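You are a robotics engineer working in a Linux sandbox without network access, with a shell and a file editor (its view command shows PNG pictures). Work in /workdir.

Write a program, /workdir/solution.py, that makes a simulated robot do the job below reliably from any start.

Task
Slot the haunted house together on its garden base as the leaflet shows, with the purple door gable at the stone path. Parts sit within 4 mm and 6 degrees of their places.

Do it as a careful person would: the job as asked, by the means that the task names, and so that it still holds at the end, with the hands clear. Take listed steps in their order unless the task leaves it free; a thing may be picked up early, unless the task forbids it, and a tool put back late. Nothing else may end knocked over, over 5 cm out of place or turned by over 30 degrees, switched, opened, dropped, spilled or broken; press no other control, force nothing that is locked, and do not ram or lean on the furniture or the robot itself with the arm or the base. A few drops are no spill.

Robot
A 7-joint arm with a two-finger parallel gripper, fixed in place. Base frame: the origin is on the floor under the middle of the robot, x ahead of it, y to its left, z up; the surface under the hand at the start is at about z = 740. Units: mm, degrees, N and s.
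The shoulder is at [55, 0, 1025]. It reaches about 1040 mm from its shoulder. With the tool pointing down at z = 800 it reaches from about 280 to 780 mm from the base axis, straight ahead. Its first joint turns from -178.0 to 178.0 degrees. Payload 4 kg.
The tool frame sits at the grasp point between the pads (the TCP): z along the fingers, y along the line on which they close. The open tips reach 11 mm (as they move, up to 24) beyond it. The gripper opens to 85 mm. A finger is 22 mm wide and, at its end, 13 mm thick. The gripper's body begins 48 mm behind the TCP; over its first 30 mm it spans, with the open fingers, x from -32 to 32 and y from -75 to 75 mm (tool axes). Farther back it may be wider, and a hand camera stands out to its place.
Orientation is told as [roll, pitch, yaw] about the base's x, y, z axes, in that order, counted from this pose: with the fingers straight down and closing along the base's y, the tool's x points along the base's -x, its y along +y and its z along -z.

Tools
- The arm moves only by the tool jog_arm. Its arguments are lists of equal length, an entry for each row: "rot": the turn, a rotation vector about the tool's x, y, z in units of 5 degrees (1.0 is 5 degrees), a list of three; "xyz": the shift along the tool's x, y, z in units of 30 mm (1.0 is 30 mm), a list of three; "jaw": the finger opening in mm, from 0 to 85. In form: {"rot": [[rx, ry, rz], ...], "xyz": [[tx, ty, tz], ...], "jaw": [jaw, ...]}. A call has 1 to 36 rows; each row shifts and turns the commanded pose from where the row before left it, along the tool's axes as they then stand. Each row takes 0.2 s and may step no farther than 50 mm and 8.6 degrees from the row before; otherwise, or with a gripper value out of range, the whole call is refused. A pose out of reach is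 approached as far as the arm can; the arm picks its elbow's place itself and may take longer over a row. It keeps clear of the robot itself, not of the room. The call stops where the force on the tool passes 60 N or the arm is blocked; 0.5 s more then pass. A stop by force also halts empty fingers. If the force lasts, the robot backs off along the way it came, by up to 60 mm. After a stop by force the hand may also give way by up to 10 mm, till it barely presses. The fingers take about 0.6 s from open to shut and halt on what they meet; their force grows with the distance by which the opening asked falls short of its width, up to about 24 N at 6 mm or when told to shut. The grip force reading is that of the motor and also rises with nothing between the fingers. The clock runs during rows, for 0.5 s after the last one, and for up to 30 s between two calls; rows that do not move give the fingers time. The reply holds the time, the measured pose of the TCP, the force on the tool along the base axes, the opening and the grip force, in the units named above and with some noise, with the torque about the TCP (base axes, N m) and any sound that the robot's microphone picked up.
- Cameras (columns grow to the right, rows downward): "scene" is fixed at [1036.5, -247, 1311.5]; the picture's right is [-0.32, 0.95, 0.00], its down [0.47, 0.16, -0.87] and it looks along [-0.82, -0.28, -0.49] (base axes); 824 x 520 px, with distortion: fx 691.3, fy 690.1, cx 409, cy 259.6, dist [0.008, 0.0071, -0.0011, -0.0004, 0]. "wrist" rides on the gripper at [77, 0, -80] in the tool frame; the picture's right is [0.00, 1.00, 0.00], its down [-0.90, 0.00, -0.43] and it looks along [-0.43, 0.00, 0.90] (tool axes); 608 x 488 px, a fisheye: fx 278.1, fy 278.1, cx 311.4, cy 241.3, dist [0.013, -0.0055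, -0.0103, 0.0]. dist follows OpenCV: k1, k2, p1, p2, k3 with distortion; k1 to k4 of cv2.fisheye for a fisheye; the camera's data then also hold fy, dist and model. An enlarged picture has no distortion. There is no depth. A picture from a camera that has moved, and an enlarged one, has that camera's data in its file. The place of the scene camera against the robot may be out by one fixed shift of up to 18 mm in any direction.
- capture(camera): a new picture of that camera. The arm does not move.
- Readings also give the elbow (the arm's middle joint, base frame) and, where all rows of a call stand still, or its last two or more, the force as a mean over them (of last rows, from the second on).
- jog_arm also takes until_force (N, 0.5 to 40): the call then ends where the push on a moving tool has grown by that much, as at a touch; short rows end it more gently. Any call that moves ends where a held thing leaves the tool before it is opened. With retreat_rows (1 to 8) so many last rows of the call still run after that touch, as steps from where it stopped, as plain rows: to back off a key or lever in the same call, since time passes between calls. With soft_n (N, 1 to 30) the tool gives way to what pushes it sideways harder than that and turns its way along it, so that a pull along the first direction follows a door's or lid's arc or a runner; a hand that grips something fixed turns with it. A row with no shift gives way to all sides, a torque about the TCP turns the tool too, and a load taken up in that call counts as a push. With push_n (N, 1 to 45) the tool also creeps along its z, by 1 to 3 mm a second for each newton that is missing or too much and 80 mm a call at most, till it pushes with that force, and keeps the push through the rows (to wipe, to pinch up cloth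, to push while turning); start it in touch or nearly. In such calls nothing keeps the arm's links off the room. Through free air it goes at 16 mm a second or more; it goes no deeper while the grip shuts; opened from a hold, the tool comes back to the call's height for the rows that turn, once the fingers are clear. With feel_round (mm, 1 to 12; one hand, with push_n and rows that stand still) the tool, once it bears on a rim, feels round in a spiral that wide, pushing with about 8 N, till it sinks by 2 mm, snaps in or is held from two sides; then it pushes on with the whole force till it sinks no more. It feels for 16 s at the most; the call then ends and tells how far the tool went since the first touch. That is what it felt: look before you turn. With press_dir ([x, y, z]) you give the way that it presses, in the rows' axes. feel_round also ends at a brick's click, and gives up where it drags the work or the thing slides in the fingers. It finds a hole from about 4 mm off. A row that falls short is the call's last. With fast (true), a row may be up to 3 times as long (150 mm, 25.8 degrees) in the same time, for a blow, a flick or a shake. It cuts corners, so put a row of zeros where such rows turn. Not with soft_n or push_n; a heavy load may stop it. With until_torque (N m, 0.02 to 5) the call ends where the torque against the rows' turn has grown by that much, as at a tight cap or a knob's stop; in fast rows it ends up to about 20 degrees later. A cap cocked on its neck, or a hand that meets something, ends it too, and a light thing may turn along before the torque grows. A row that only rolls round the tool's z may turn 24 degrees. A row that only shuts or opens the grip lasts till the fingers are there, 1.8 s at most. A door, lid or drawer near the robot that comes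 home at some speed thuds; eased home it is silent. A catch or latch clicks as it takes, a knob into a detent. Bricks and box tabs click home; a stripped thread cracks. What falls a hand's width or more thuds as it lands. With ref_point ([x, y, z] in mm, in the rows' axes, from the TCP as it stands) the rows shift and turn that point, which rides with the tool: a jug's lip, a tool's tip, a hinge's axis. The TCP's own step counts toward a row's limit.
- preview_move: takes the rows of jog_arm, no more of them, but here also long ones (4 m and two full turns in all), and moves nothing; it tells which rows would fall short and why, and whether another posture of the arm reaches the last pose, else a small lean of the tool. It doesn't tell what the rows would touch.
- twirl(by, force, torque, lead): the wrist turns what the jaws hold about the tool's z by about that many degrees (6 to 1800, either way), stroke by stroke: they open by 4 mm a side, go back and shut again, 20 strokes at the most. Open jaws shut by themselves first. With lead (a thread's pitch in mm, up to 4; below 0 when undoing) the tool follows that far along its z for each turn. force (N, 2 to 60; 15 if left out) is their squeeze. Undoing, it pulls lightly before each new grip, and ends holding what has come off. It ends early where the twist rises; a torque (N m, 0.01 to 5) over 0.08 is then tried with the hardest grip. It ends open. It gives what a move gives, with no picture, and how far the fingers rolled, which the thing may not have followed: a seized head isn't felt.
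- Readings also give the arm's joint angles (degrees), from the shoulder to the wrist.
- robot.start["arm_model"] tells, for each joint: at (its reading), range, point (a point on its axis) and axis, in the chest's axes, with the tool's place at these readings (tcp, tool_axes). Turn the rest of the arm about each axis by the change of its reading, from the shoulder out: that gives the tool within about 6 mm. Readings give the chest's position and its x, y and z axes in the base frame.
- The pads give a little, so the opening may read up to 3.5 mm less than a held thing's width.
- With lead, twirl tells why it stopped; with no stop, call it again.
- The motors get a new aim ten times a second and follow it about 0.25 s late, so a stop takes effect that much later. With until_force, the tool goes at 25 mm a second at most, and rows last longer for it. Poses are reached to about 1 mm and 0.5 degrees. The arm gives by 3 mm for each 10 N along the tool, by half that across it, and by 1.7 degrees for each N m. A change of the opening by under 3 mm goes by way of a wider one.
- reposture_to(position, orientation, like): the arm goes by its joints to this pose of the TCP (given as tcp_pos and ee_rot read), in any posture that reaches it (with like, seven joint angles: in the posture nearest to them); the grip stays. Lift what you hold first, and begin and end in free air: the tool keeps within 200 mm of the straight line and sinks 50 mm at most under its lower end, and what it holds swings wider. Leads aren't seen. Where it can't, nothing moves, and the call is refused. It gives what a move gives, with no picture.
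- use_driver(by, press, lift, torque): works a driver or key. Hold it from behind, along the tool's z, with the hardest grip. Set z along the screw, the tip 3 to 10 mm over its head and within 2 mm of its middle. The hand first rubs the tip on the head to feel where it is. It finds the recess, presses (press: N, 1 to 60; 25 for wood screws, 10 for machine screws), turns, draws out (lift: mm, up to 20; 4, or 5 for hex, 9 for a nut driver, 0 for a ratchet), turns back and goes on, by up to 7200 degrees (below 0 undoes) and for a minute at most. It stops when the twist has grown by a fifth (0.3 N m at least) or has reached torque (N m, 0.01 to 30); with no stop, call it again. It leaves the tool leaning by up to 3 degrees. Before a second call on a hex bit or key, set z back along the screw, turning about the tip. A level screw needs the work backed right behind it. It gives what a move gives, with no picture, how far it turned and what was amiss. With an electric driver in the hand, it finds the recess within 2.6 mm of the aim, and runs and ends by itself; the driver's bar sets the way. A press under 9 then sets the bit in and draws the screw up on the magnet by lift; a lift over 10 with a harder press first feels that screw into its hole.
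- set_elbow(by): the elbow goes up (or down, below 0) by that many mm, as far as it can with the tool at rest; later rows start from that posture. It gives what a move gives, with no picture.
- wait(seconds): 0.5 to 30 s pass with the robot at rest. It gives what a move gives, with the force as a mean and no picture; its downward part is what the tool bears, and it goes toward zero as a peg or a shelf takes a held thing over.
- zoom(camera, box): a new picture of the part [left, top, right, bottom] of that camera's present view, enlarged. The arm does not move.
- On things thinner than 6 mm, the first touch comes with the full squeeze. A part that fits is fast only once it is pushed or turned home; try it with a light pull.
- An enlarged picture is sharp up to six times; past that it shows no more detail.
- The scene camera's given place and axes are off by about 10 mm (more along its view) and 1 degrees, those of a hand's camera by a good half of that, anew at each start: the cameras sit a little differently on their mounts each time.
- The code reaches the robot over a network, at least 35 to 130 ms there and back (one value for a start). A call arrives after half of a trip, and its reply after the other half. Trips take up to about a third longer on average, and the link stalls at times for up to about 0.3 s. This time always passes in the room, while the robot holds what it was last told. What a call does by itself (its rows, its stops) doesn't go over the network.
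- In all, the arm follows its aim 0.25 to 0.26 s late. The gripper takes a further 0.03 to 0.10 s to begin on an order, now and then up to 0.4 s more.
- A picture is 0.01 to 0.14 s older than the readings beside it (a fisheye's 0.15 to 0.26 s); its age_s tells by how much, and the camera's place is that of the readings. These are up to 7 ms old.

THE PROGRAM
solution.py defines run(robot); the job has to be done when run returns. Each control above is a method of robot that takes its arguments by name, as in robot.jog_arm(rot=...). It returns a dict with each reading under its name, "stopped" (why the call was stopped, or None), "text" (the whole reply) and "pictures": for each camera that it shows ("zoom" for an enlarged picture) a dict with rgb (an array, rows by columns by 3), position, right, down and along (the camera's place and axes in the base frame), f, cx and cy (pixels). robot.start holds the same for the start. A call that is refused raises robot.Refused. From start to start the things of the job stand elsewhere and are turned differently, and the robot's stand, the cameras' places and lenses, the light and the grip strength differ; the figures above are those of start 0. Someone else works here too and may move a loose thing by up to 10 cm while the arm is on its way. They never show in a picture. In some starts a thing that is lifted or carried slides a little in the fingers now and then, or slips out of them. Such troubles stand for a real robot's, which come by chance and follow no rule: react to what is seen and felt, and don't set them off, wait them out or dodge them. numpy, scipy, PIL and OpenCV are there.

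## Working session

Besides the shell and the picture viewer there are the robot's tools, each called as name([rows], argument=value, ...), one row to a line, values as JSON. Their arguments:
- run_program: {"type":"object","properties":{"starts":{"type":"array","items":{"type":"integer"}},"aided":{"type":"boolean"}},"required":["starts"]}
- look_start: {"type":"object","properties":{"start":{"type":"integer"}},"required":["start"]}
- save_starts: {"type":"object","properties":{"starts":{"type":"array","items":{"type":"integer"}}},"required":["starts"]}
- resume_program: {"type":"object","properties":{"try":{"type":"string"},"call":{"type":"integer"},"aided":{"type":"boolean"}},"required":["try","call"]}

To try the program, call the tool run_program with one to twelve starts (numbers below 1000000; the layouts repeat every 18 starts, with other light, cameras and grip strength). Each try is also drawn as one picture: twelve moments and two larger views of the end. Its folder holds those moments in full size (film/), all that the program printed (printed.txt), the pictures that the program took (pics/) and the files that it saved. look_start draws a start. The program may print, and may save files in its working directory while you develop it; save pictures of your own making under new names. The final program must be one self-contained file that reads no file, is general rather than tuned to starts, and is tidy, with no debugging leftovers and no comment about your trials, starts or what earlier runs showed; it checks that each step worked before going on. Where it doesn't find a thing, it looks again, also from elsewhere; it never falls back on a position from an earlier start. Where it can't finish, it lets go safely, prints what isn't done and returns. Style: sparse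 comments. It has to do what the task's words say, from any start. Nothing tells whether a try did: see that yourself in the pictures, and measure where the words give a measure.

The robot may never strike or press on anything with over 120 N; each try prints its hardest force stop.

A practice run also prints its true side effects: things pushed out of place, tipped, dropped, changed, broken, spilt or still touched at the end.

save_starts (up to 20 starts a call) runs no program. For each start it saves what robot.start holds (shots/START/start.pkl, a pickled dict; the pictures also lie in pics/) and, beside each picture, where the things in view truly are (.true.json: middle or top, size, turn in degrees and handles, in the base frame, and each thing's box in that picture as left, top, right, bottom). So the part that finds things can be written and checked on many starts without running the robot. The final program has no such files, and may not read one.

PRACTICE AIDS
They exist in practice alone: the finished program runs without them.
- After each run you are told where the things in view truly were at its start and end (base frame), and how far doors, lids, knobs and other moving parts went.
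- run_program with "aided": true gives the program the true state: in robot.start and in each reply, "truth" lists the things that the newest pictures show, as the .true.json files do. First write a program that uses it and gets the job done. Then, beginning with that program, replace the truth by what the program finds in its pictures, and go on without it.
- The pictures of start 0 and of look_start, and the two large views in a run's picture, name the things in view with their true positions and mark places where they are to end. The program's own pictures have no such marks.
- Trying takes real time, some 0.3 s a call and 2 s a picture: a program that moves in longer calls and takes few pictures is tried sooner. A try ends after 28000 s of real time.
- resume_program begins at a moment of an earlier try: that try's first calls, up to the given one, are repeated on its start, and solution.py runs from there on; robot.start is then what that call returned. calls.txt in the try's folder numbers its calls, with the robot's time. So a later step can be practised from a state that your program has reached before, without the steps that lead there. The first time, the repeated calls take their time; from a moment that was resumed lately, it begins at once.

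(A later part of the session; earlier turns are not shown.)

```bash
cd /workdir; ls; ls dev; wc -l dev/vision.py dev/arm.py dev/job.py dev/tail.py dev/mk.py; cat dev/mk.py; cat dev/tail.py
```

```text
__pycache__
dev
pics
runs
shots
solution.py
start0
arm.py
crop.py
dbg.py
ev.py
exp_drag.py
fit1.py
fit2.py
fit3.py
h1.py
head.py
hs.npy
job.py
job_v3.py
job_v4.py
lib.py
m.png
m2.png
mk.py
mont.py
off.py
off_v2.py
r_bare_tree.png
r_door_gable.png
r_ghost.png
r_house_side.png
r_window_gable.png
reach.py
show.py
slip.py
survey.py
sv0.png
sv1.png
t1.py
t10.py
t11.py
t12.py
t13.py
t14.py
t2.py
t3.py
t4.py
t5.py
t6.py
t7.py
t8.py
t9.py
tail.py
task.py
task_v1.py
task_v2.py
tints.py
v1.py
v2.py
vision.py
vision_v2.py
vision_v3.py
vision_v4.py
why.py
wv0.png
wv1.png
x.npy
  564 dev/vision.py
  181 dev/arm.py
  648 dev/job.py
  176 dev/tail.py
   13 dev/mk.py
 1582 total
#!/usr/bin/env python3
"""mk.py final | mk.py "dict(...)" [run call]"""
import sys,glob,pickle,zlib,base64,py_compile
src='\n\n'.join(open(f'/workdir/dev/{f}.py').read().strip()+'\n' for f in ('vision','arm','job'))
a=sys.argv[1:]
if a and a[0]=='final': src=''.join(l for l in src.splitlines(True) if '#DEBUG' not in l)
else:
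    opt=eval(a[0]) if a else {}
    if len(a)>1:
        d=a[1] if '/' in a[1] else sorted(glob.glob(f'/workdir/runs/{a[1]}*'),key=len)[0]; L={e['n']:e for e in pickle.load(open(d+'/log.pkl','rb'))}
        n=int(a[2]); opt.update(n=n,state=base64.b64encode(zlib.compress(L[n+1]['state'])).decode())
    src+=open('/workdir/dev/tail.py').read().replace('OPTIONS',repr(opt))
open('/workdir/solution.py','w').write(src); py_compile.compile('/workdir/solution.py',doraise=True)


# ======== debugging only
import base64, pickle, time, traceback, zlib
np.set_printoptions(suppress=True, linewidth=200)
_LOG, _TXT, _JOB = [], [], []
_OPT = dict(OPTIONS)


def _pack(j):
    index = lambda t: 'arm' if t is j.arm else things.index(t) if t is not None else None
    things = j.world + [p for p in j.parts if p not in j.world]
    place = lambda p: p and (index(p.stand), p.local, p.depth, p.stage)
    return dict(mount=j.wrist.mount, cast=j.wrist.cast, T=j.arm.T, opening=j.arm.now['opening'],
                arm={k: v for k, v in j.arm.__dict__.items() if k not in ('robot', 'now')},
                whole={k: v for k, v in j.whole.picture.items() if k != 'rgb'}, shape=j.whole.rgb.shape,
                things=[(t.kind, t.local, index(t.parent), t in j.world, (index(t.rack), t.slot, t.stage, t.fallen, t.misses) if isinstance(t, Part) else None) for t in things],
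                table=j.table, back=j.back, lost=index(j.lost), held=index(j.held), grasp=j.grasp and tuple(j.grasp), origin=place(j.origin), first_hold=j.first_hold)


def _unpack(s, robot):
    j = Job.__new__(Job)
    j.robot, j.wrist, j.arm = robot, Camera(), Arm.__new__(Arm)
    j.arm.__dict__.update(s['arm'], robot=robot, now=robot.start)
    j.wrist.mount, j.wrist.cast, j.chance = s['mount'], s['cast'], np.random.default_rng(0)
    j.whole = View(dict(s['whole'], rgb=np.zeros(s['shape'])), j.wrist)
    things = [Part(k, l) if extra else Thing(k, l) for k, l, _, _, extra in s['things']]
    get = lambda i: j.arm if i == 'arm' else things[i] if i is not None else None
    place = lambda p: p and Place(get(p[0]), *p[1:])
    for t, (_, _, parent, _, extra) in zip(things, s['things']):
        t.parent = get(parent)
        if extra:
            t.rack, t.slot, t.stage, t.fallen, t.misses = get(extra[0]), *(list(extra[1:]) + [0])[:4]
            t.misses = t.misses if isinstance(t.misses, int) else 0
            t.stage = min(t.stage, LOOSE)
    j.world, j.parts = [t for t, r in zip(things, s['things']) if r[3]], [t for t in things if isinstance(t, Part)]
    j.base, j.table, j.back, j.lost, j.held, j.setbacks = things[0], s['table'], s['back'], get(s['lost']), get(s['held']), 0
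    j.grasp, j.origin, j.first_hold = s['grasp'] and Grasp(*s['grasp']), place(s['origin']), s['first_hold']
    for k, v in _OPT.get('attrs', {}).items():
        setattr(j, k, v)
    return j


class _Spy:
    def __init__(self, robot):
        self._r, self.start, self.Refused, self.n, self.last = robot, robot.start, robot.Refused, _OPT.get('n', 0), robot.start

    def __getattr__(self, name):
        def call(**kw):
            state = pickle.dumps(_pack(_JOB[-1]))
            r = getattr(self._r, name)(**kw)
            self.n += 1
            if 'tcp_pos' in r:
                self.last = r
            if r.get('stopped') and 'as much as was asked' not in r['stopped']:
                print('    !!', r['stopped'])
            for line in r['text'].split('\n'):
                if any(w in line for w in ('sound', 'heard', 'micro', 'thud', 'click')):
                    print('    !!', self.n, line[:250])
            _LOG.append(dict(state=state, n=self.n, name=name, kw=kw, last={k: v for k, v in self.last.items() if k not in ('pictures', 'text', 'truth')}, text=r['text'],
                             truth=r.get('truth'), pic={c: {k: v for k, v in p.items() if k != 'rgb'} for c, p in r.get('pictures', {}).items()}))
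            return r
        return call


_NAMES = {'tree': 'bare tree', 'side': 'house side', 'roof': 'house roof'}


def hook(job, p):
    truth = _LOG[-1]['truth'] if _LOG else None
    mid = carry(p.T, p.middle)
    ts = [t for t in truth or [] if t['name'] == _NAMES.get(p.kind, p.kind)]
    if ts:
        t = min(ts, key=lambda t: norm(mid - t['centre']))
        d = (mid - job.arm.offset - t['centre']) @ p.T[:3, :3]
        tilt = np.degrees(np.arccos(min(1, p.T[2, 2])))
        print('     truth: est-true', d.round(1), 'tilt est/true', round(tilt, 1), t['tilt'], '<<<<<' if norm(d) > 2.2 or abs(tilt - t['tilt']) > 1.6 else '')


_print = print
_spy = None


def print(*a):
    line = f'[{_spy.n if _spy else 0} {_spy.last.get("t", 0) if _spy else 0:.0f}s] ' + ' '.join(str(x) for x in a)
    _TXT.append(line)
    if _OPT.get('loud') or str(a[0]).startswith(('Setback', 'Setting', 'Stopped', 'Not in', 'The house', 'DROP')):
        _print(line)


def _sabotage(job):
    """Practice drops: lets go of a part at a chosen point."""
    drops = _OPT.get('drops')
    if not drops:
        return
    key = tuple(np.round(job.base.T[:2, 3]))
    rng = np.random.default_rng(int(abs(job.wrist.mount[0, 3]) * 1e4) + _OPT.get('seed', 0))
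    kinds = [drops[rng.integers(len(drops))]] if _OPT.get('one') else list(drops)
    for kind in _OPT.get('skip', []):
        STEPS.remove(kind)
    if _OPT.get('one') == 'only':
        STEPS[:] = {'window gable': STEPS[:1], 'door gable': STEPS[:2], 'side': STEPS[:4], 'roof': STEPS[:5]}.get(kinds[0], kinds)
    insert = job.insert

    def dropping(place):
        part, arm = job.held, job.arm
        if part.kind in kinds and place.stage == SEATED:
            kinds.remove(part.kind)
            a, b = arm.aim, place.stand.T @ place.local @ inv(part.local)
            legs = [(a, job.over(a)), (job.over(a), job.over(b)), (job.over(b), raised(b, place.depth + 12))]
            leg, t = _OPT.get('leg', rng.choice(3, p=(.25, .6, .15))), _OPT.get('t', rng.uniform(0.1, 0.9))
            for p, q in legs[:leg]:
                arm.travel(q)
            path = arm.path(*legs[leg], 10, eased=False)
            arm.travel(arm.drawn_in(path[int(t * len(path))] @ pose(turn=rng.normal(0, 2.5, 3))))
            print('DROP', part.kind, leg, round(t, 2), carry(part.T, (0, 0, 0)).round())
            arm.jaw = 12 + job.grasp.width
            arm.jog([arm.aim] * 5)
            arm.grip(0)
            job.check_grip()
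        return insert(place)
    job.insert = dropping

    def skipping(name):
        f = getattr(job, name)

        def g(x):
            try:
                return f(x)
            except Trouble as trouble:
                kind = getattr(x, 'kind', x)
                gone = {'window gable': [kind, 'side', 'roof'], 'door gable': [kind, 'side', 'roof'], 'side': [kind, 'roof']}.get(kind, [kind])
                STEPS[:] = [k for k in STEPS if k not in gone]
                job.lost = None
                print('DROP gave up', kind)
                raise
        setattr(job, name, g)
    skipping('locate'), skipping('plan')


_init, _survey = Job.__init__, Job.survey


def _new_init(self, robot):
    _JOB.append(self)
    if 'state' in _OPT:
        self.__dict__.update(_unpack(pickle.loads(zlib.decompress(base64.b64decode(_OPT['state']))), robot).__dict__)
        self.arm.aim = self.arm.T
    else:
        _init(self, robot)


def _new_survey(self):
    if 'state' not in _OPT:
        _survey(self)
    if 'steps' in _OPT:
        STEPS[:] = _OPT['steps']
    _sabotage(self)


Job.__init__, Job.survey = _new_init, _new_survey
_run = run


def run(robot):
    global _spy
    _spy = _Spy(robot)
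    t = time.time()
    try:
        _run(_spy)
    except Exception:
        print('Stopped', traceback.format_exc())
    finally:
        pickle.dump(_LOG, open('log.pkl', 'wb'))
        open('dbg.txt', 'w').write('\n'.join(_TXT) + '\n')
        _print('real', round(time.time() - t), 'cpu', round(time.process_time()))
```

```bash
cd /workdir; cat dev/vision.py
```

```text
"""Slots the haunted house together on its garden base."""
from collections import namedtuple
from functools import cache

import cv2
import numpy as np
from scipy.ndimage import map_coordinates
from scipy.spatial.transform import Rotation


# ---------------------------------------------------------------- poses

def pose(at=(0, 0, 0), turn=(0, 0, 0)):
    T = np.eye(4)
    T[:3, :3] = Rotation.from_rotvec(turn, degrees=True).as_matrix()
    T[:3, 3] = at
    return T


def flat(x, y, z, yaw=0):
    return pose((x, y, z), (0, 0, yaw))


def carry(T, points):
    return np.asarray(points, float) @ T[:3, :3].T + T[:3, 3]


def inv(T):
    return np.linalg.inv(T)


def turn_of(T):
    return Rotation.from_matrix(T[:3, :3]).as_rotvec(degrees=True)


def vector_of(T):
    return np.r_[T[:3, 3], turn_of(T)]


def bearing(v):
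    return np.degrees(np.arctan2(v[1], v[0]))


def raised(T, height):
    return pose((0, 0, height)) @ T


def wrap(angle):
    return (angle + 180) % 360 - 180


def norm(v):
    return np.linalg.norm(v, axis=-1)


# ---------------------------------------------------------------- the kit

def tint(rgb):
    """Log colour as two chroma values and a brightness."""
    r, g, b = np.moveaxis(np.log(np.asarray(rgb, np.float32) + 10), -1, 0)
    return np.stack([r - g, b - g, (r + g + b) / 3], -1)


# Two values: as the colour looks on a plate that stands, and on one that lies.
PALETTE = dict(green=[(85, 125, 70)], wood=[(190, 135, 88)], pumpkin=[(225, 100, 45)], stone=[(200, 188, 170)],
               rim=[(82, 58, 44)], slate=[(52, 48, 52)], cap=[(72, 66, 70)], brick=[(115, 45, 30)],
               grey=[(54, 55, 46), (115, 115, 117)], purple=[(48, 33, 52), (100, 73, 131)],
               orange=[(88, 46, 14), (183, 107, 47)], white=[(110, 98, 76), (212, 212, 203)],
               bark=[(41, 28, 15), (86, 70, 55)], yellow=[(118, 103, 30), (187, 168, 58)],
               black=[(25, 22, 16), (43, 41, 40)])
COLOUR = {name: i for i, name in enumerate(PALETTE)}
TINTS = tint([(shades[0], shades[-1]) for shades in PALETTE.values()])
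SPREAD = np.array([0.13, 0.18, 0.45], np.float32)
UPRIGHT = pose(turn=(90, 0, 0))


def mirrored(half):
    return np.array(half + [(-x, y) for x, y in half[::-1] if x], float)


def rounded(a, b, r):
    return np.array([((a - r) * sx + r * np.cos(t), (b - r) * sy + r * np.sin(t))
                     for k, (sx, sy) in enumerate([(1, 1), (-1, 1), (-1, -1), (1, -1)])
                     for t in np.radians(90 * k + np.arange(4) * 30)])


def oblong(x0, x1, y0, y1):
    return np.array([(x0, y0), (x1, y0), (x1, y1), (x0, y1)], float)


def within(outline, points):
    a, b = outline, np.roll(outline, -1, 0)
    x, y = points[:, :1], points[:, 1:2]
    rise = np.where(b[:, 1] == a[:, 1], 1e-9, b[:, 1] - a[:, 1])
    cut = ((a[:, 1] > y) != (b[:, 1] > y)) & (x < a[:, 0] + (y - a[:, 1]) * (b[:, 0] - a[:, 0]) / rise)
    return cut.sum(1) % 2 == 1


def grid(outline, step, inset=4):
    low, high = outline.min(0), outline.max(0)
    xs, ys = (np.linspace(a + inset, b - inset, int((b - a) / step) + 1) for a, b in zip(low, high))
    points = np.array([(x, y) for x in xs for y in ys])
    return points[within(outline, points)]


class Prism:
    """An anticlockwise outline drawn out from low to high along the z of its frame."""

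    def __init__(self, outline, low, high, face=None, rim=None, frame=np.eye(4), holes=(), step=3.0):
        self.outline, self.low, self.high, self.frame = outline, low, high, frame
        rows, up = [], np.array([0, 0, 1.0])
        for loop in [outline] + [hole[::-1] for hole in holes]:
            sides = np.roll(loop, -1, 0) - loop
            headings = np.array([bearing(side) for side in sides])
            bends = abs(wrap(headings - np.roll(headings, 1)))
            for a, b, *ends in zip(loop, loop + sides, bends, np.roll(bends, -1)):
                length = norm(b - a)
                along = np.r_[(b - a) / length, 0]
                out = np.cross(along, up)
                n = int(round(length / step)) if length > 2 else 0
                for k in range(n):
                    for z, sign in ((low, -1), (high, 1)):
                        p = np.r_[a + (b - a) * (k + 0.5) / n, z]
                        if face:
                            rows.append([*p, *along, *-out, *up * sign, COLOUR[face], 8])
                        if rim:
                            rows.append([*p, *along, *-up * sign, *out, COLOUR[rim], high - low])
                n = max(3, int((high - low) / step)) if rim else 0
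                for k in range(n):
                    for end, sign, bend in zip((a, b), (1, -1), ends):
                        p = np.r_[end, low + (high - low) * (k + 1) / (n + 1)]
                        if bend > 32:
                            rows.append([*p, *up, *along * sign, *out, COLOUR[rim], length])
        # A row: point, tangent, way into its surface, that surface's normal, colour and breadth.
        self.edges = placed(frame, np.array(rows, float).reshape(-1, 14))

    def skin(self):
        rim = np.vstack([np.linspace(a, b, int(norm(b - a) / 3) + 2) for a, b in zip(self.outline, np.roll(self.outline, -1, 0))])
        layers = [(grid(self.outline, 3, 1), z) for z in (self.low, self.high)]
        layers += [(rim, z) for z in np.linspace(self.low, self.high, int((self.high - self.low) / 4.1) + 2)]
        return carry(self.frame, np.vstack([np.c_[points, np.full(len(points), z)] for points, z in layers]))

    def hides(self, T, points, eye):
        back = inv(T @ self.frame)
        p = carry(back, points)
        ray = carry(back, eye) - p
        rise = np.where(abs(ray[:, 2]) < 1e-6, 1e-6, ray[:, 2])
        t = np.sort(np.c_[self.low - p[:, 2], self.high - p[:, 2]] / rise[:, None], 1).clip(0, 1)
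        some = np.flatnonzero(t[:, 1] > t[:, 0])
        start = p[some, :2] + t[some, :1] * ray[some, :2]
        span = ((t[some, 1:] - t[some, :1]) * ray[some, :2])[:, None]
        side = np.roll(self.outline, -1, 0) - self.outline
        gap = self.outline - start[:, None]
        det = span[..., 0] * side[:, 1] - span[..., 1] * side[:, 0] + 1e-12
        u = (gap[..., 0] * side[:, 1] - gap[..., 1] * side[:, 0]) / det
        v = (gap[..., 0] * span[..., 1] - gap[..., 1] * span[..., 0]) / det
        hidden = np.zeros(len(p), bool)
        hidden[some] = ((u > 0) & (u < 1) & (v > 0) & (v < 1)).any(1) | within(self.outline, start)
        return hidden


def placed(T, edges):
    moved = edges.copy()
    moved[:, :12] = (edges[:, :12].reshape(-1, 4, 3) @ T[:3, :3].T).reshape(-1, 12)
    moved[:, :3] += T[:3, 3]
    return moved


def plate(half, colour):
    return [Prism(mirrored(half), -2, 2, colour, 'rim', UPRIGHT, step=2.5)]


def tab(w):
    return [(w - 2.2, -11.5), (w, -9.3), (w, 0)]


GABLE = tab(20) + [(55, 0), (55, 62), (46.8, 70.9), (44.3, 66.6), (44.3, 35.2), (39.7, 35.2), (39.7, 75.3),
                   (37.6, 81), (0, 122)]
SIDE = [(33.1, 0), (35.6, 6), (35.6, 35.5), (40.4, 35.5), (40.4, 6), (42.9, 0), (51, 0), (51, 70)]
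GHOST = tab(11) + [(17, 0), (15.7, 21.4), (22, 27.7), (23, 32.8), (20, 33.8), (15.2, 31.4), (14.3, 43.6),
                   (12.8, 47.8), (10.1, 51.4), (5.4, 54.4), (0, 55.4)]
TREE = tab(11) + [(13.8, 0), (13.7, 2), (6.9, 13.9), (6.5, 36.3), (19.9, 47.7), (25.8, 64.1), (23.7, 65.5),
                  (16.9, 51.8), (6.4, 44.7), (6.2, 60.2), (17.9, 77), (16.7, 81), (6.1, 68.8), (6, 75.8), (0, 92)]
ROOF = [(0, 66.1), (60.6, 0), (62.8, 2.1), (0, 70.5), (-62.8, 2.1), (-60.6, 0)]
SLOTS = {'window gable': (-28, 56, 20), 'door gable': (-28, -20, 20), 'ghost': (60, -48, 11), 'tree': (68, 30, 11)}
# What is printed on the plates: colour, middle and half size.
PRINTS = {'window gable': [('yellow', 0, 55, 12, 16)],
          'door gable': [('yellow', -23, 55, 7, 9), ('yellow', 23, 55, 7, 9), ('yellow', 0, 83, 9, 9), ('black', 0, 21, 12, 21)],
          'side': [('yellow', -16, 40, 9, 12), ('yellow', 16, 40, 9, 12)],
          'ghost': [('black', -5.5, 41, 3, 4), ('black', 5.5, 41, 3, 4), ('black', 0, 31, 3, 4)]}
THICK, PLAY = 16.0, 0.8

SHAPES = {
    'base': [Prism(rounded(100, 75, 10), -THICK, 0, 'green',
                   holes=[oblong(x - w - 1.5, x + w + 1.5, y - 3.4, y + 3.4) for x, y, w in SLOTS.values()])],
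    'rack': [Prism(rounded(61, 95, 6), -THICK, 0, 'wood', step=4)],
    'window gable': plate(GABLE, 'grey'),
    'door gable': plate(GABLE, 'purple'),
    'side': plate(SIDE, 'orange'),
    'ghost': plate(GHOST, 'white'),
    'tree': plate(TREE, 'bark'),
    'roof': [Prism(np.array(ROOF), -52, 52, None, 'slate', UPRIGHT),
             Prism(oblong(-9, 9, -9, 9), 61, 94.8, None, 'brick'),
             Prism(oblong(-10, 10, -10, 10), 94.8, 97.3, 'cap')],
}


class Thing:
    """A body whose pose is kept relative to whatever it stands in."""

    def __init__(self, kind, local, parent=None):
        self.kind, self.local, self.parent = kind, local, parent
        self.prisms = SHAPES[kind]
        self.corners = np.vstack([carry(p.frame, np.c_[p.outline, np.full(len(p.outline), z)])
                                  for p in self.prisms for z in (p.low, p.high)])
        self.middle = (self.corners.min(0) + self.corners.max(0)) / 2
        self.skin = np.vstack([prism.skin() for prism in self.prisms])

    @property
    def T(self):
        return self.parent.T @ self.local if self.parent else self.local

    @property
    def hinge(self):
        """A level frame in the middle of the thing."""
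        return pose(carry(self.T, self.middle))

    def put(self, T, parent):
        self.local, self.parent = (inv(parent.T) @ T if parent else T), parent


class Relief:
    """The height of the highest thing over each spot of the table."""

    def __init__(self, things, centre, floor):
        self.corner, self.map = centre[:2] - 700, np.full((700, 700), floor, np.float32)
        for thing in things:
            points = carry(thing.T, thing.skin)
            np.maximum.at(self.map, self.cells(points), points[:, 2])
        self.map = cv2.dilate(self.map, np.ones((3, 3)))

    def cells(self, points):
        return tuple(np.moveaxis(((points[..., :2] - self.corner) / 2).astype(int).clip(0, 699), -1, 0))

    def gaps(self, points):
        return points[..., 2] - self.map[self.cells(points)]


def tip_of(opening):
    return 25 - 13 * (opening / 85) ** 2


def hand_shape(tool, opening):
    """The fingers and the palm as blocks that hide things."""
    gap, tip = opening / 2, tip_of(opening)
    blocks = [Prism(oblong(-34, 34, -75, 75), -120, -46)]
    for near, far, x, z in ((0.2, 9, 12.5, tip), (5, 19, 15, tip - 3), (4, 42, 21, tip - 24)):
        blocks += [Prism(oblong(-x, x, gap + near, gap + far), -50, z),
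                   Prism(oblong(-x, x, -gap - far, -gap - near), -50, z)]
    return [(block, tool) for block in blocks]


@cache
def hand_points(opening):
    """Points that fill the fingers, knuckles, palm, camera and wrist, in the tool's frame."""
    gap, tip, span = opening / 2, tip_of(opening), min(opening / 2 + 46, 75)
    boxes = [((-11, 11), (gap, gap + 12), (-20, tip)), ((-11, 11), (-gap - 12, -gap), (-20, tip)),
             ((-20, 20), (-span, span), (-60, -20)), ((-29, 29), (-40, 40), (-80, -48)),
             ((35, 95), (-45, 45), (-95, -70)), ((-45, 45), (-30, 30), (-250, -100))]
    return np.vstack([np.stack(np.meshgrid(*(np.linspace(a, b, 2 + int((b - a) / 8)) for a, b in box)), -1).reshape(-1, 3)
                      for box in boxes])


# ---------------------------------------------------------------- seeing

class Camera:
    def __init__(self):
        self.mount = np.eye(4)
        self.cast = np.zeros(3, np.float32)


class View:
    def __init__(self, picture, camera, blockers=()):
        self.picture, self.camera, self.blockers = picture, camera, list(blockers)
        self.rgb = picture['rgb'].astype(np.float32)
        self.size = np.array(self.rgb.shape[1::-1])
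        self.given = np.eye(4)
        axes = np.stack([picture['right'], picture['down'], picture['along']], 1)
        self.given[:3, :3] = Rotation.from_matrix(axes).as_matrix()
        self.given[:3, 3] = picture['position']

    @property
    def T(self):
        return self.given @ self.camera.mount

    def project(self, points, T=None):
        pic = self.picture
        q = carry(inv(self.T if T is None else T), points)
        xy = q[..., :2] / np.maximum(q[..., 2:], 1e-3)
        r2 = (xy ** 2).sum(-1, keepdims=True) + 1e-12
        if pic.get('model') == 'fisheye':
            a = np.arctan(np.sqrt(r2))
            xy = xy * a * (1 + sum(k * a ** (2 * i + 2) for i, k in enumerate(pic['dist']))) / np.sqrt(r2)
            xy = np.where(a > 1.1, 99, xy)
        elif 'dist' in pic:
            k1, k2 = pic['dist'][:2]
            xy = xy * (1 + k1 * np.minimum(r2, 1) + k2 * np.minimum(r2, 1) ** 2)
        return xy * (pic['f'], pic.get('fy', pic['f'])) + (pic['cx'], pic['cy'])

    def shows(self, uv, border=1):
        return ((uv > border) & (uv < self.size - 1 - border)).all(-1)

    def sample(self, uv, blur=0):
        rgb = cv2.GaussianBlur(self.rgb, (0, 0), blur) if blur else self.rgb
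        return np.stack([map_coordinates(rgb[..., c], [uv[..., 1], uv[..., 0]], order=1, mode='nearest')
                         for c in range(3)], -1)

    def unlike(self, rgb, colour):
        dull, bright = np.moveaxis(TINTS[colour], -2, 0)
        off, span = (tint(rgb) - self.camera.cast - dull) / SPREAD, (bright - dull) / SPREAD
        shade = ((off * span).sum(-1) / ((span ** 2).sum(-1) + 1e-6)).clip(0, 1)
        return ((off - shade[..., None] * span) ** 2).sum(-1)

    def covered(self, things):
        """The pixels that show the hand or these things."""
        mask = np.zeros(self.rgb.shape[:2], np.uint8)
        for prism, T in self.blockers + [(p, thing.T) for thing in things for p in thing.prisms]:
            uv = self.project(carry(T, prism.skin()))
            mask[tuple(uv[self.shows(uv)].astype(int).T[::-1])] = 1
        return cv2.morphologyEx(mask, cv2.MORPH_CLOSE, np.ones((9, 9))) > 0

    def clear(self, points, world):
        """Which points nothing hides."""
        free = np.ones(len(points), bool)
        for prism, T in self.blockers + [(p, thing.T) for thing in world for p in thing.prisms]:
            free[free] = ~prism.hides(T, points[free], self.T[:3, 3])
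        return free

    def outline(self, things, world):
        """The edge samples of these things that ought to show."""
        e = np.vstack([placed(thing.T, prism.edges) for thing in things for prism in thing.prisms])
        sight = self.T[:3, 3] - e[:, :3]
        e = e[((sight * e[:, 9:12]).sum(1) > 0.03 * norm(sight)) & self.shows(self.project(e[:, :3]), 6)]
        at, across = self.across(e)
        breadth = -((self.project(e[:, :3] + e[:, 6:9] * e[:, 13:]) - at) * across).sum(1)
        e = e[breadth > 4]
        return e[self.clear(e[:, :3] + 0.05 * e[:, 9:12] + 0.3 * e[:, 6:9], world)]

    def across(self, edges):
        """Where edge samples fall in the picture, and the way out of their surfaces."""
        at = self.project(edges[:, :3])
        along = self.project(edges[:, :3] + 0.5 * edges[:, 3:6]) - at
        out = np.c_[along[:, 1], -along[:, 0]] / (norm(along)[:, None] + 1e-9)
        inward = self.project(edges[:, :3] + 0.5 * edges[:, 6:9]) - at
        return at, out * -np.sign((out * inward).sum(1))[:, None]

    def profile(self, edges, at, out, span, step):
        """Along each sample's normal: the offsets (pixels) of steps out of its colour, and their worth."""
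        n = int(span / step) + 5
        s = np.arange(-n, n + 1) * step
        rgb = self.sample(at[:, None] + s[None, :, None] * out[:, None], max(0.7, 0.6 * step))
        slope = norm(rgb[:, 2:] - rgb[:, :-2])
        level = norm(rgb[:, 2:] + rgb[:, :-2]) / 2 + 25
        unlike = self.unlike(rgb, edges[:, 12].astype(int)[:, None])
        inner, outer = unlike[:, :-6], unlike[:, 6:]
        a, b, c = slope[:, 1:-3], slope[:, 2:-2], slope[:, 3:-1]
        contrast = b / level[:, 2:-2]
        worth = contrast / (contrast + 0.15) * np.exp(-inner / 8) * np.where(outer > inner + 1, 1, 0.5)
        worth *= (b >= a) & (b > c) & (contrast > 0.04)
        return s[3:-3] + step * np.clip((a - c) / np.minimum(2 * (a - 2 * b + c), -1e-6), -0.5, 0.5), worth

    def scale(self, edges):
        return self.picture['f'] / norm(edges[:, :3] - self.T[:3, 3])

    def match(self, edges, reach):
        """For each sample, where within reach (mm) its surface's colour ends."""
        (at, out), scale = self.across(edges), self.scale(edges)
        span = np.maximum(reach * scale, 1.5)[:, None]
        s, worth = self.profile(edges, at, out, span.max(), max(0.75, np.median(span) / 14))
        worth *= np.exp(-0.4 * (s / span) ** 2) * (abs(s) <= span + 0.4)
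        best = np.arange(len(edges)), worth.argmax(1)
        return at + s[best][:, None] * out, out, scale, worth[best] > 0.1


def family(thing, world):
    return [t for t in world if thing in (t, t.parent)]


def vote(views, thing, world, spread):
    """Shifts and turns a thing over the table, by up to spread, to where its edges have most support."""
    hinge, nudges = thing.hinge, np.diag([spread, spread, 0.6 * spread])
    line = np.linspace(-1, 1, 21)
    grid = np.stack(np.meshgrid(line, line, line), -1).reshape(-1, 3)
    support = -0.01 * norm(grid)
    for view in views:
        edges = view.outline(family(thing, world), world)
        if len(edges) < 12:
            continue
        at, out = view.across(edges)
        points = carry(inv(hinge), edges[:, :3])
        rates = np.array([((view.project(carry(hinge @ flat(x, y, 0, yaw), points)) - at) * out).sum(1) * 20
                          for x, y, yaw in nudges / 20])
        step = max(0.75, 0.3 * np.median(view.scale(edges)))
        _, worth = view.profile(edges, at, out, min(abs(rates).sum(0).max(), 150), step)
        width = np.maximum(0.04 * norm(rates.T) / step, 1)[:, None]
        worth = np.max([np.roll(worth, k, 1) * np.exp(-0.5 * (k / width) ** 2) for k in range(-6, 7)], 0)
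        for row, rate in zip(worth, rates.T):
            support += np.interp(grid @ rate / step, np.arange(len(row)) - len(row) // 2, row, 0, 0)
    x, y, yaw = grid[support.argmax()] @ nudges
    thing.put(hinge @ flat(x, y, 0, yaw) @ inv(hinge) @ thing.T, thing.parent)


def fit(views, thing, world, slack, reaches, hinge=None, with_mount=False):
    """Fits a thing's pose, and its parts with it, to the edges in these views.

    slack is how far it may be off along and about the axes of hinge. Returns the
    share of the edges that were found where the fit puts them.
    """
    group, hinge = family(thing, world), thing.hinge if hinge is None else hinge
    camera, first, first_mount = views[0].camera, inv(hinge) @ thing.T, views[0].camera.mount
    slack = np.r_[slack, [8, 8, 8, 1.5, 1.5, 1.5] if with_mount else np.zeros(6)]
    free, own = np.flatnonzero(slack), np.concatenate([prism.edges[:, 12] for prism in thing.prisms])
    x, share = np.zeros(12), 0.0
    for reach in reaches:
        sights, notes, total = [], [], 0.1
        for view in views:
            edges = view.outline(group, world)
            if len(edges):
                spot, out, scale, ok = view.match(edges, reach)
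                # Edges that run one way in a picture count about as much as those that run the other way.
                upright, mine = abs(out[:, 0]) > abs(out[:, 1]), np.isin(edges[:, 12], own)
                weight = np.where(mine, 1, 0.3)
                weight /= np.where(upright, weight[upright].sum(), weight[~upright].sum()) + 12
                total += weight.sum()
                sights.append((view, carry(inv(thing.T), edges[ok, :3]), spot[ok], out[ok]))
                notes += list(np.c_[scale, weight, np.where(mine, 0.1, PLAY)][ok])
        if len(notes) < 12:
            return 0.0
        scale, weight, play = np.transpose(notes)

        def misses(x):
            T, mount = hinge @ pose(x[:3], x[3:6]) @ first, first_mount @ pose(x[6:9], x[9:])
            return np.concatenate([((v.project(carry(T, p), v.given @ mount if with_mount else None) - spot)
                                    * out).sum(1) for v, p, spot, out in sights])

        for soft in (0.6, 0.3, 0.2, 0.15):
            miss = misses(x)
            J = np.stack([(misses(x + 0.01 * np.eye(12)[k]) - miss) / 0.01 for k in free], 1)
            width = np.maximum(np.maximum(soft * reach, play) * scale, 0.5)
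            w = 30 * weight / (0.5 + (play * scale) ** 2) / (1 + (miss / width) ** 2) ** 2
            H = J.T @ (J * w[:, None]) + np.diag(slack[free] ** -2.0)
            x[free] -= np.linalg.solve(H, J.T @ (w * miss) + x[free] / slack[free] ** 2)
        thing.put(hinge @ pose(x[:3], x[3:6]) @ first, thing.parent)
        camera.mount = first_mount @ pose(x[6:9], x[9:])
        share = weight[abs(misses(x)) < np.maximum(np.maximum(0.45, play) * scale, 1.0)].sum() / total
    return share


def patches(kind):
    """Rows of point and colour by which a thing is known from afar; colour -1 - c means anything but c."""
    def ring(a, b, z, colour):
        return [(*p, z, -1 - COLOUR[colour]) for t in np.linspace(-0.9, 0.9, 6)
                for p in ((a, t * b), (-a, t * b), (t * a, b), (t * a, -b))]

    if kind == 'base':
        rows = [(x, y, 0, COLOUR['green']) for x, y in grid(oblong(-97, 97, -72, 72), 24) if x > -10 or y > -15]
        rows += [(x, y, 0, COLOUR['pumpkin']) for x in (-80, -72, -64) for y in (-46, -53)]
        rows += [(x, y, 0, COLOUR['stone']) for x in (-32, -24) for y in (-28, -48, -68)]
        rows += ring(109, 84, 0, 'green')
    elif kind == 'rack':
        rows = [(x, y, 0, COLOUR['wood']) for x, y in grid(oblong(-59, 59, -93, 93), 26)] + ring(71, 105, 0, 'wood')
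    elif kind == 'roof':
        rows = [(x, y, 70.7 - 1.09 * abs(x), COLOUR['slate']) for x, y in grid(oblong(-61, 61, -50, 50), 17)]
        rows += [(0, 0, z, COLOUR['brick']) for z in (76, 82)]
        rows += [(x, y, max(2, 70.7 - 1.09 * abs(x)), c) for x, y, _, c in ring(71, 60, 0, 'slate')]
    else:
        outline, edges = SHAPES[kind][0].outline, SHAPES[kind][0].edges
        colour, step = edges[0, 12], np.sqrt(cv2.contourArea(outline.astype(np.float32)) / 26)
        prints = PRINTS.get(kind, [])
        rows = [(x, 0, z, colour) for x, z in grid(outline, step)
                if not any(abs(x - a) < w + 1 and abs(z - b) < h + 1 for _, a, b, w, h in prints)]
        rows += [(a + u * w, 0, b + v * h, COLOUR[ink]) for ink, a, b, w, h in prints
                 for u, v in oblong(-0.45, 0.45, -0.45, 0.45)]
        halo = (edges[:, :3] - 6 * edges[:, 6:9])[(edges[:, 12] == colour) & (edges[:, 1] > 0)]
        halo = halo[~within(outline, halo[:, ::2])]
        rows += [(x, 0, z, -1 - colour) for x, _, z in halo[::len(halo) // 20]]
    return np.array(rows, float)


def search(views, rows, centre, z, radius, cell=4.0, yaws=range(0, 360, 6)):
    """The level pose near centre at which these patches best match the pictures, and its score."""
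    pad, n = int(150 / cell), int(radius / cell)
    line = np.arange(-n - pad, n + pad + 1) * cell
    ground = np.stack(np.meshgrid(line + centre[0], line + centre[1], indexing='ij'), -1)
    keys = [(int(c), 8 * round(h / 8)) for h, c in rows[:, 2:]]
    spots, likeness, maps = {}, {}, {}
    for colour, h in set(keys):
        plain = max(colour, -1 - colour)
        if h not in spots:
            points = np.dstack([ground, np.full(ground.shape[:2], z + h)])
            spots[h] = [v.project(points).astype(np.float32) for v in views]
        if plain not in likeness:
            likeness[plain] = [cv2.GaussianBlur(np.exp(-v.unlike(v.rgb, plain) / 4), (0, 0), 1.2) for v in views]
        total = sum(cv2.remap(like, uv, None, cv2.INTER_LINEAR) for like, uv in zip(likeness[plain], spots[h]))
        seen = sum(v.shows(uv) for v, uv in zip(views, spots[h]))
        maps[colour, h] = (total / np.maximum(seen, 1) * (1 if colour >= 0 else -1)).astype(np.float32)
    best = (-np.inf, None)
    for yaw in yaws:
        score = np.zeros((2 * n + 1, 2 * n + 1), np.float32)
        for key, (i, j, _) in zip(keys, np.rint(carry(flat(0, 0, 0, yaw), rows[:, :3]) / cell).astype(int) + pad):
            score += maps[key][i:i + 2 * n + 1, j:j + 2 * n + 1]
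        i, j = np.unravel_index(score.argmax(), score.shape)
        if score[i, j] > best[0]:
            best = (score[i, j], flat(*ground[i + pad, j + pad], z, yaw))
    return best[1], best[0] / (rows[:, 3] >= 0).sum()


def hunt(views, kind, known, centre, radius):
    """Poses, turned any way, at which a thing's patches match the pictures where no known thing explains them."""
    rows, cell, random = patches(kind), radius / 50, np.random.default_rng(0)
    inks, which = np.unique(np.maximum(rows[:, 3], -1 - rows[:, 3]).astype(int), return_inverse=True)
    low, shape = centre - (radius, radius, 0), np.array([101, 101, int(190 / cell)])
    spots = (low + cell * np.moveaxis(np.indices(shape), 0, -1)).reshape(shape[0], -1, 3)
    total, seen = 0, 0.5
    for view in views:
        uv, free = view.project(spots).astype(np.float32), 1 - 0.8 * view.covered(known).astype(np.float32)
        rgb = cv2.GaussianBlur(view.rgb, (0, 0), 0.7)
        layers = [free * np.exp(-SHARP * view.unlike(rgb, ink)).astype(np.float32) for ink in inks] + [free]
        *likes, weight = (cv2.remap(layer, uv, None, cv2.INTER_LINEAR) for layer in layers)
        total, seen = total + np.sqrt(np.array(likes) * weight), seen + weight
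    volume = ((total / seen) ** 2).reshape(-1, *shape)
    gain = np.where(rows[:, 3] >= 0, 1.0, -0.4 if kind == 'roof' else -1.0)

    def score(turns, places):
        cells = np.rint((turns @ rows[:, :3].T + (places - low)[..., None]) / cell).astype(int).swapaxes(0, 1)
        inside = cells.clip(0, shape[:, None, None] - 1)
        return volume[(which, *inside)] @ gain - (inside != cells).any(0) @ (gain > 0)

    odds = volume[which[0]].ravel().astype(float) ** 3
    anchors = spots.reshape(-1, 3)[random.choice(len(odds), 60000, p=odds / odds.sum())]
    angles = random.uniform(-180, 180, (len(anchors), 3))
    angles[::2, 1], angles[::4, 0] = random.choice([0, 90], len(anchors) // 2), 0
    turns = Rotation.from_euler('yxz', angles, degrees=True).as_matrix()
    places = anchors - (turns @ random.choice(rows[rows[:, 3] == rows[0, 3], :3], len(anchors))[..., None])[..., 0]
    scores, middle = score(turns, places), rows[:, :3].mean(0)
    keep = scores.argsort()[-600:]
    turns, places, scores = turns[keep], places[keep], scores[keep]
    for size in np.geomspace(9, 0.8, 250):
        tried = Rotation.from_rotvec(random.normal(0, 1.5 * size, (len(turns), 3)), degrees=True).as_matrix() @ turns
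        there = places + (turns - tried) @ middle + random.normal(0, 0.6 * size, places.shape)
        new = score(tried, there)
        better = new > scores
        turns[better], places[better], scores[better] = tried[better], there[better], new[better]
    found, marks = [], []
    for k in scores.argsort()[::-1]:
        T = pose(places[k], Rotation.from_matrix(turns[k]).as_rotvec(degrees=True))
        mark = carry(T, [middle, middle + (0, 0, 30)])
        if len(found) < 8 and all(norm(mark - other).max() > 12 for other in marks):
            found.append(T)
            marks.append(mark)
            SCORES.append(scores[k] / (gain > 0).sum())  #DEBUG
    return found
SCORES = []  #DEBUG
SHARP = 1.0  #DEBUG
```

```bash
cd /workdir; cat dev/arm.py
```

```text
# ---------------------------------------------------------------- moving

DOWN = pose(turn=(180, 0, 0))
REACH = 730.0
GIVE = np.array([0.15, 0.15, 0.3])


class Trouble(Exception):
    pass


def tilt_of(T):
    return np.degrees(np.arccos(np.clip(-T[2, 2], -1, 1)))


def upward(T):
    """A frame at the tool whose y is the tool's and whose z is as near to straight up as the pads allow."""
    x = np.cross(T[:3, 1], (0, 0, 1))
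    frame = T.copy()
    frame[:3, 0], frame[:3, 2] = x / norm(x), np.cross(x / norm(x), T[:3, 1])
    return frame


def lifted(T, height):
    return pose(height * upward(T)[:3, 2]) @ T


class Arm:
    def __init__(self, robot):
        self.robot, self.now = robot, robot.start
        self.offset = np.zeros(3)
        self.jaw = min(85.0, self.now['opening'])
        self.aim = self.T
        model = self.now['arm_model']
        self.shoulder = np.array([*model['point'][0][:2], 0]) + self.now['chest position']
        self.hand = norm(np.subtract(model['tcp'], model['point'][5]))
        self.links = norm(np.diff(model['point'][1::2], axis=0))
        self.lens = inv(self.T) @ View(self.now['pictures']['wrist'], None).given

    @property
    def T(self):
        """The measured pose of the tool, in the frame in which the wrist camera's place is given."""
        T = pose(self.now['tcp_pos'] + self.offset)
        T[:3, :3] = Rotation.from_euler('xyz', self.now['ee_rot'], degrees=True).as_matrix() @ np.diag([-1, 1, -1])
        return T

    def align(self, tools, lenses):
        """Separates the camera's place on the hand from the offset between the two readings."""
        A = np.vstack([np.c_[T[:3, :3], np.eye(3)] for T in tools] + [np.c_[np.zeros((3, 3)), 0.1 * np.eye(3)]])
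        b = np.concatenate([L[:3, 3] - T[:3, 3] for T, L in zip(tools, lenses)] + [np.zeros(3)])
        x = np.linalg.lstsq(A, b, rcond=None)[0]
        self.lens[:3, 3] = x[:3]
        self.offset = self.offset + x[3:]
        self.aim = pose(x[3:]) @ self.aim

    def stretch(self, T):
        return norm(T[:3, 3] - self.hand * T[:3, 2] - self.shoulder)

    def bend(self, T):
        """The angle between the forearm and the tool, with the elbow up."""
        wrist = T[:3, 3] - self.hand * T[:3, 2] - self.shoulder
        upper, fore, span = *self.links, norm(wrist)
        slope = np.arcsin(wrist[2] / span) - np.arccos(np.clip((span ** 2 + fore ** 2 - upper ** 2) / (2 * span * fore), -1, 1))
        return np.degrees(np.arccos(np.r_[np.cos(slope) * wrist[:2] / norm(wrist[:2]), np.sin(slope)] @ T[:3, 2]))

    def twist(self, T):
        """How far the wrist is rolled from having the camera on the far side."""
        return wrap(bearing(T[:, 1]) + 90 - bearing(T[:3, 3] - self.shoulder))

    def drawn_in(self, T, limit=REACH - 8):
        wrist = T[:3, 3] - self.hand * T[:3, 2] - self.shoulder
        excess = norm(wrist[:2]) - np.sqrt(max(limit ** 2 - wrist[2] ** 2, 0))
        return pose((*(-wrist[:2] / norm(wrist[:2]) * max(excess, 0)), 0)) @ T

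    def rows(self, poses):
        steps = [inv(a) @ b for a, b in zip([self.aim] + poses, poses)]
        return dict(rot=[(turn_of(s) / 5).tolist() for s in steps], xyz=[(s[:3, 3] / 30).tolist() for s in steps],
                    jaw=[float(self.jaw)] * len(steps))

    def can_pass(self, poses):
        legs = [self.path(a, b, 200, eased=False) for a, b in zip([self.aim] + poses, poses)]
        try:
            reply = self.robot.preview_move(**self.rows([T for leg in legs for T in leg[::-1][::len(leg) // 6 + 1][::-1]]))
        except self.robot.Refused:
            return False
        print('    preview', reply['text'][:150])  #DEBUG
        return 'fall short' not in reply['text']

    def jog(self, poses, **options):
        """Runs through these poses. Returns why it stopped, if it did."""
        for k in range(0, len(poses), 36):
            chain = [self.aim] + poses[k:k + 36]
            self.now = self.robot.jog_arm(**self.rows(chain[1:]), **options)
            stop, self.aim = self.now['stopped'], chain[-1]
            if not stop and 'out of reach' in self.now['text']:
                stop = 'at the limit of its reach'
            if 'push_n' in options:
                self.aim = self.T @ pose(-GIVE * (self.now['contact_force'] @ self.T[:3, :3]))
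            elif stop and 'as much as was asked' in stop:
                line = np.linspace(chain[0][:3, 3], chain[-1][:3, 3], 1000)
                self.aim = pose(line[norm(line - self.T[:3, 3]).argmin()] - self.aim[:3, 3]) @ self.aim
            elif stop or norm(self.T[:3, 3] - self.aim[:3, 3]) > 8:
                self.aim = self.T
            if stop:
                return stop
        return None

    def path(self, a, b, step, eased=True):
        """Poses from a to b, rolling the way that keeps the wrist off its stop."""
        swing = self.twist(b) - self.twist(a) + wrap(bearing(b[:3, 3] - self.shoulder) - bearing(a[:3, 3] - self.shoulder))
        rest = turn_of(inv(a) @ flat(0, 0, 0, -swing) @ b)
        n = max(norm(b[:3, 3] - a[:3, 3]) / step, (abs(swing) + norm(rest)) / 8)
        n = int(n * 1.25 + 3 if eased else n + 1)
        speed = np.minimum(1, np.minimum(np.arange(n) + 0.3, np.arange(n)[::-1] + 0.1) / 1.7) if eased else np.ones(n)
        poses = []
        for t in np.cumsum(speed) / speed.sum():
            T = flat(0, 0, 0, t * swing) @ a @ pose(turn=t * rest)
            T[:3, 3] = a[:3, 3] + t * (b[:3, 3] - a[:3, 3])
            poses.append(T)
        return poses

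    def follow(self, poses):
        stop = self.jog(poses + poses[-1:])
        if stop:
            raise Trouble('the arm was ' + stop)

    def move(self, T, step=30):
        self.follow(self.path(self.aim, T, step))

    def travel(self, T):
        """Rises to the height of T and goes across, or goes across first if T is lower."""
        rise = T[2, 3] - self.aim[2, 3]
        corner = raised(self.aim, rise) if rise > 0 else raised(T, -rise)
        legs = [(self.aim, corner), (corner, T)] if abs(rise) > 4 else [(self.aim, T)]
        limit = max(REACH - 8, min(self.stretch(self.aim), REACH), min(self.stretch(T), REACH))
        self.follow([self.drawn_in(P, limit) for a, b in legs for P in self.path(a, b, 40)])

    def creep(self, T, force, step=5):
        """Goes straight to T unless something is touched first. Returns whether it was."""
        stop = self.jog(self.path(self.aim, T, step, eased=False), until_force=force)
        if stop and 'as much as was asked' not in stop:
            raise Trouble('the arm was ' + stop)
        return bool(stop)

    def settle(self, T, point=(0, 0, 0), within=0.6, tries=8):
        """Brings a point that rides with the tool to where T puts it."""
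        for attempt in range(tries):
            askew = inv(T) @ self.T
            askew[:3, 3] = 0
            goal = T if norm(turn_of(askew)) > 0.6 else T @ pose(point - carry(askew, point))
            miss = carry(self.T, point) - carry(T, point)
            if norm(turn_of(askew)) < 0.6 and norm(miss[:2]) < within * (1 + attempt / 8) and abs(miss[2]) < 1.5:
                return
            if attempt:
                slip = inv(self.aim) @ self.T
                self.aim = self.aim @ pose(0.5 * slip[:3, 3], turn_of(slip) * (abs(turn_of(slip)) > 0.33))
            if self.jog(self.path(self.aim, goal, 5, eased=False) + [goal @ pose((0, 0, 0.02))], until_force=5):
                return

    def straighten(self):
        """Leaves a posture with the shoulder thrown back or the elbow swung out."""
        joints = self.now['joint angles']
        if joints[1] < 0 or abs(joints[2]) > 50:
            way = bearing(self.T[:3, 3] - self.shoulder)
            T = flat(*self.shoulder[:2], 1080, way) @ flat(420, 0, 0) @ DOWN
            turn = Rotation.from_matrix(T[:3, :3] @ np.diag([-1, 1, -1])).as_euler('xyz', degrees=True)
            try:
                self.now = self.robot.reposture_to(position=T[:3, 3].tolist(), orientation=turn.tolist(),
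                                                   like=[float(way), 15, 0, 85, 0, 80, 0])
                self.aim = self.T
            except self.robot.Refused as refusal:
                print('Keeping the first posture:', refusal)

    def grip(self, opening):
        self.jaw = opening
        self.jog([self.aim])
        return self.now['opening']
```

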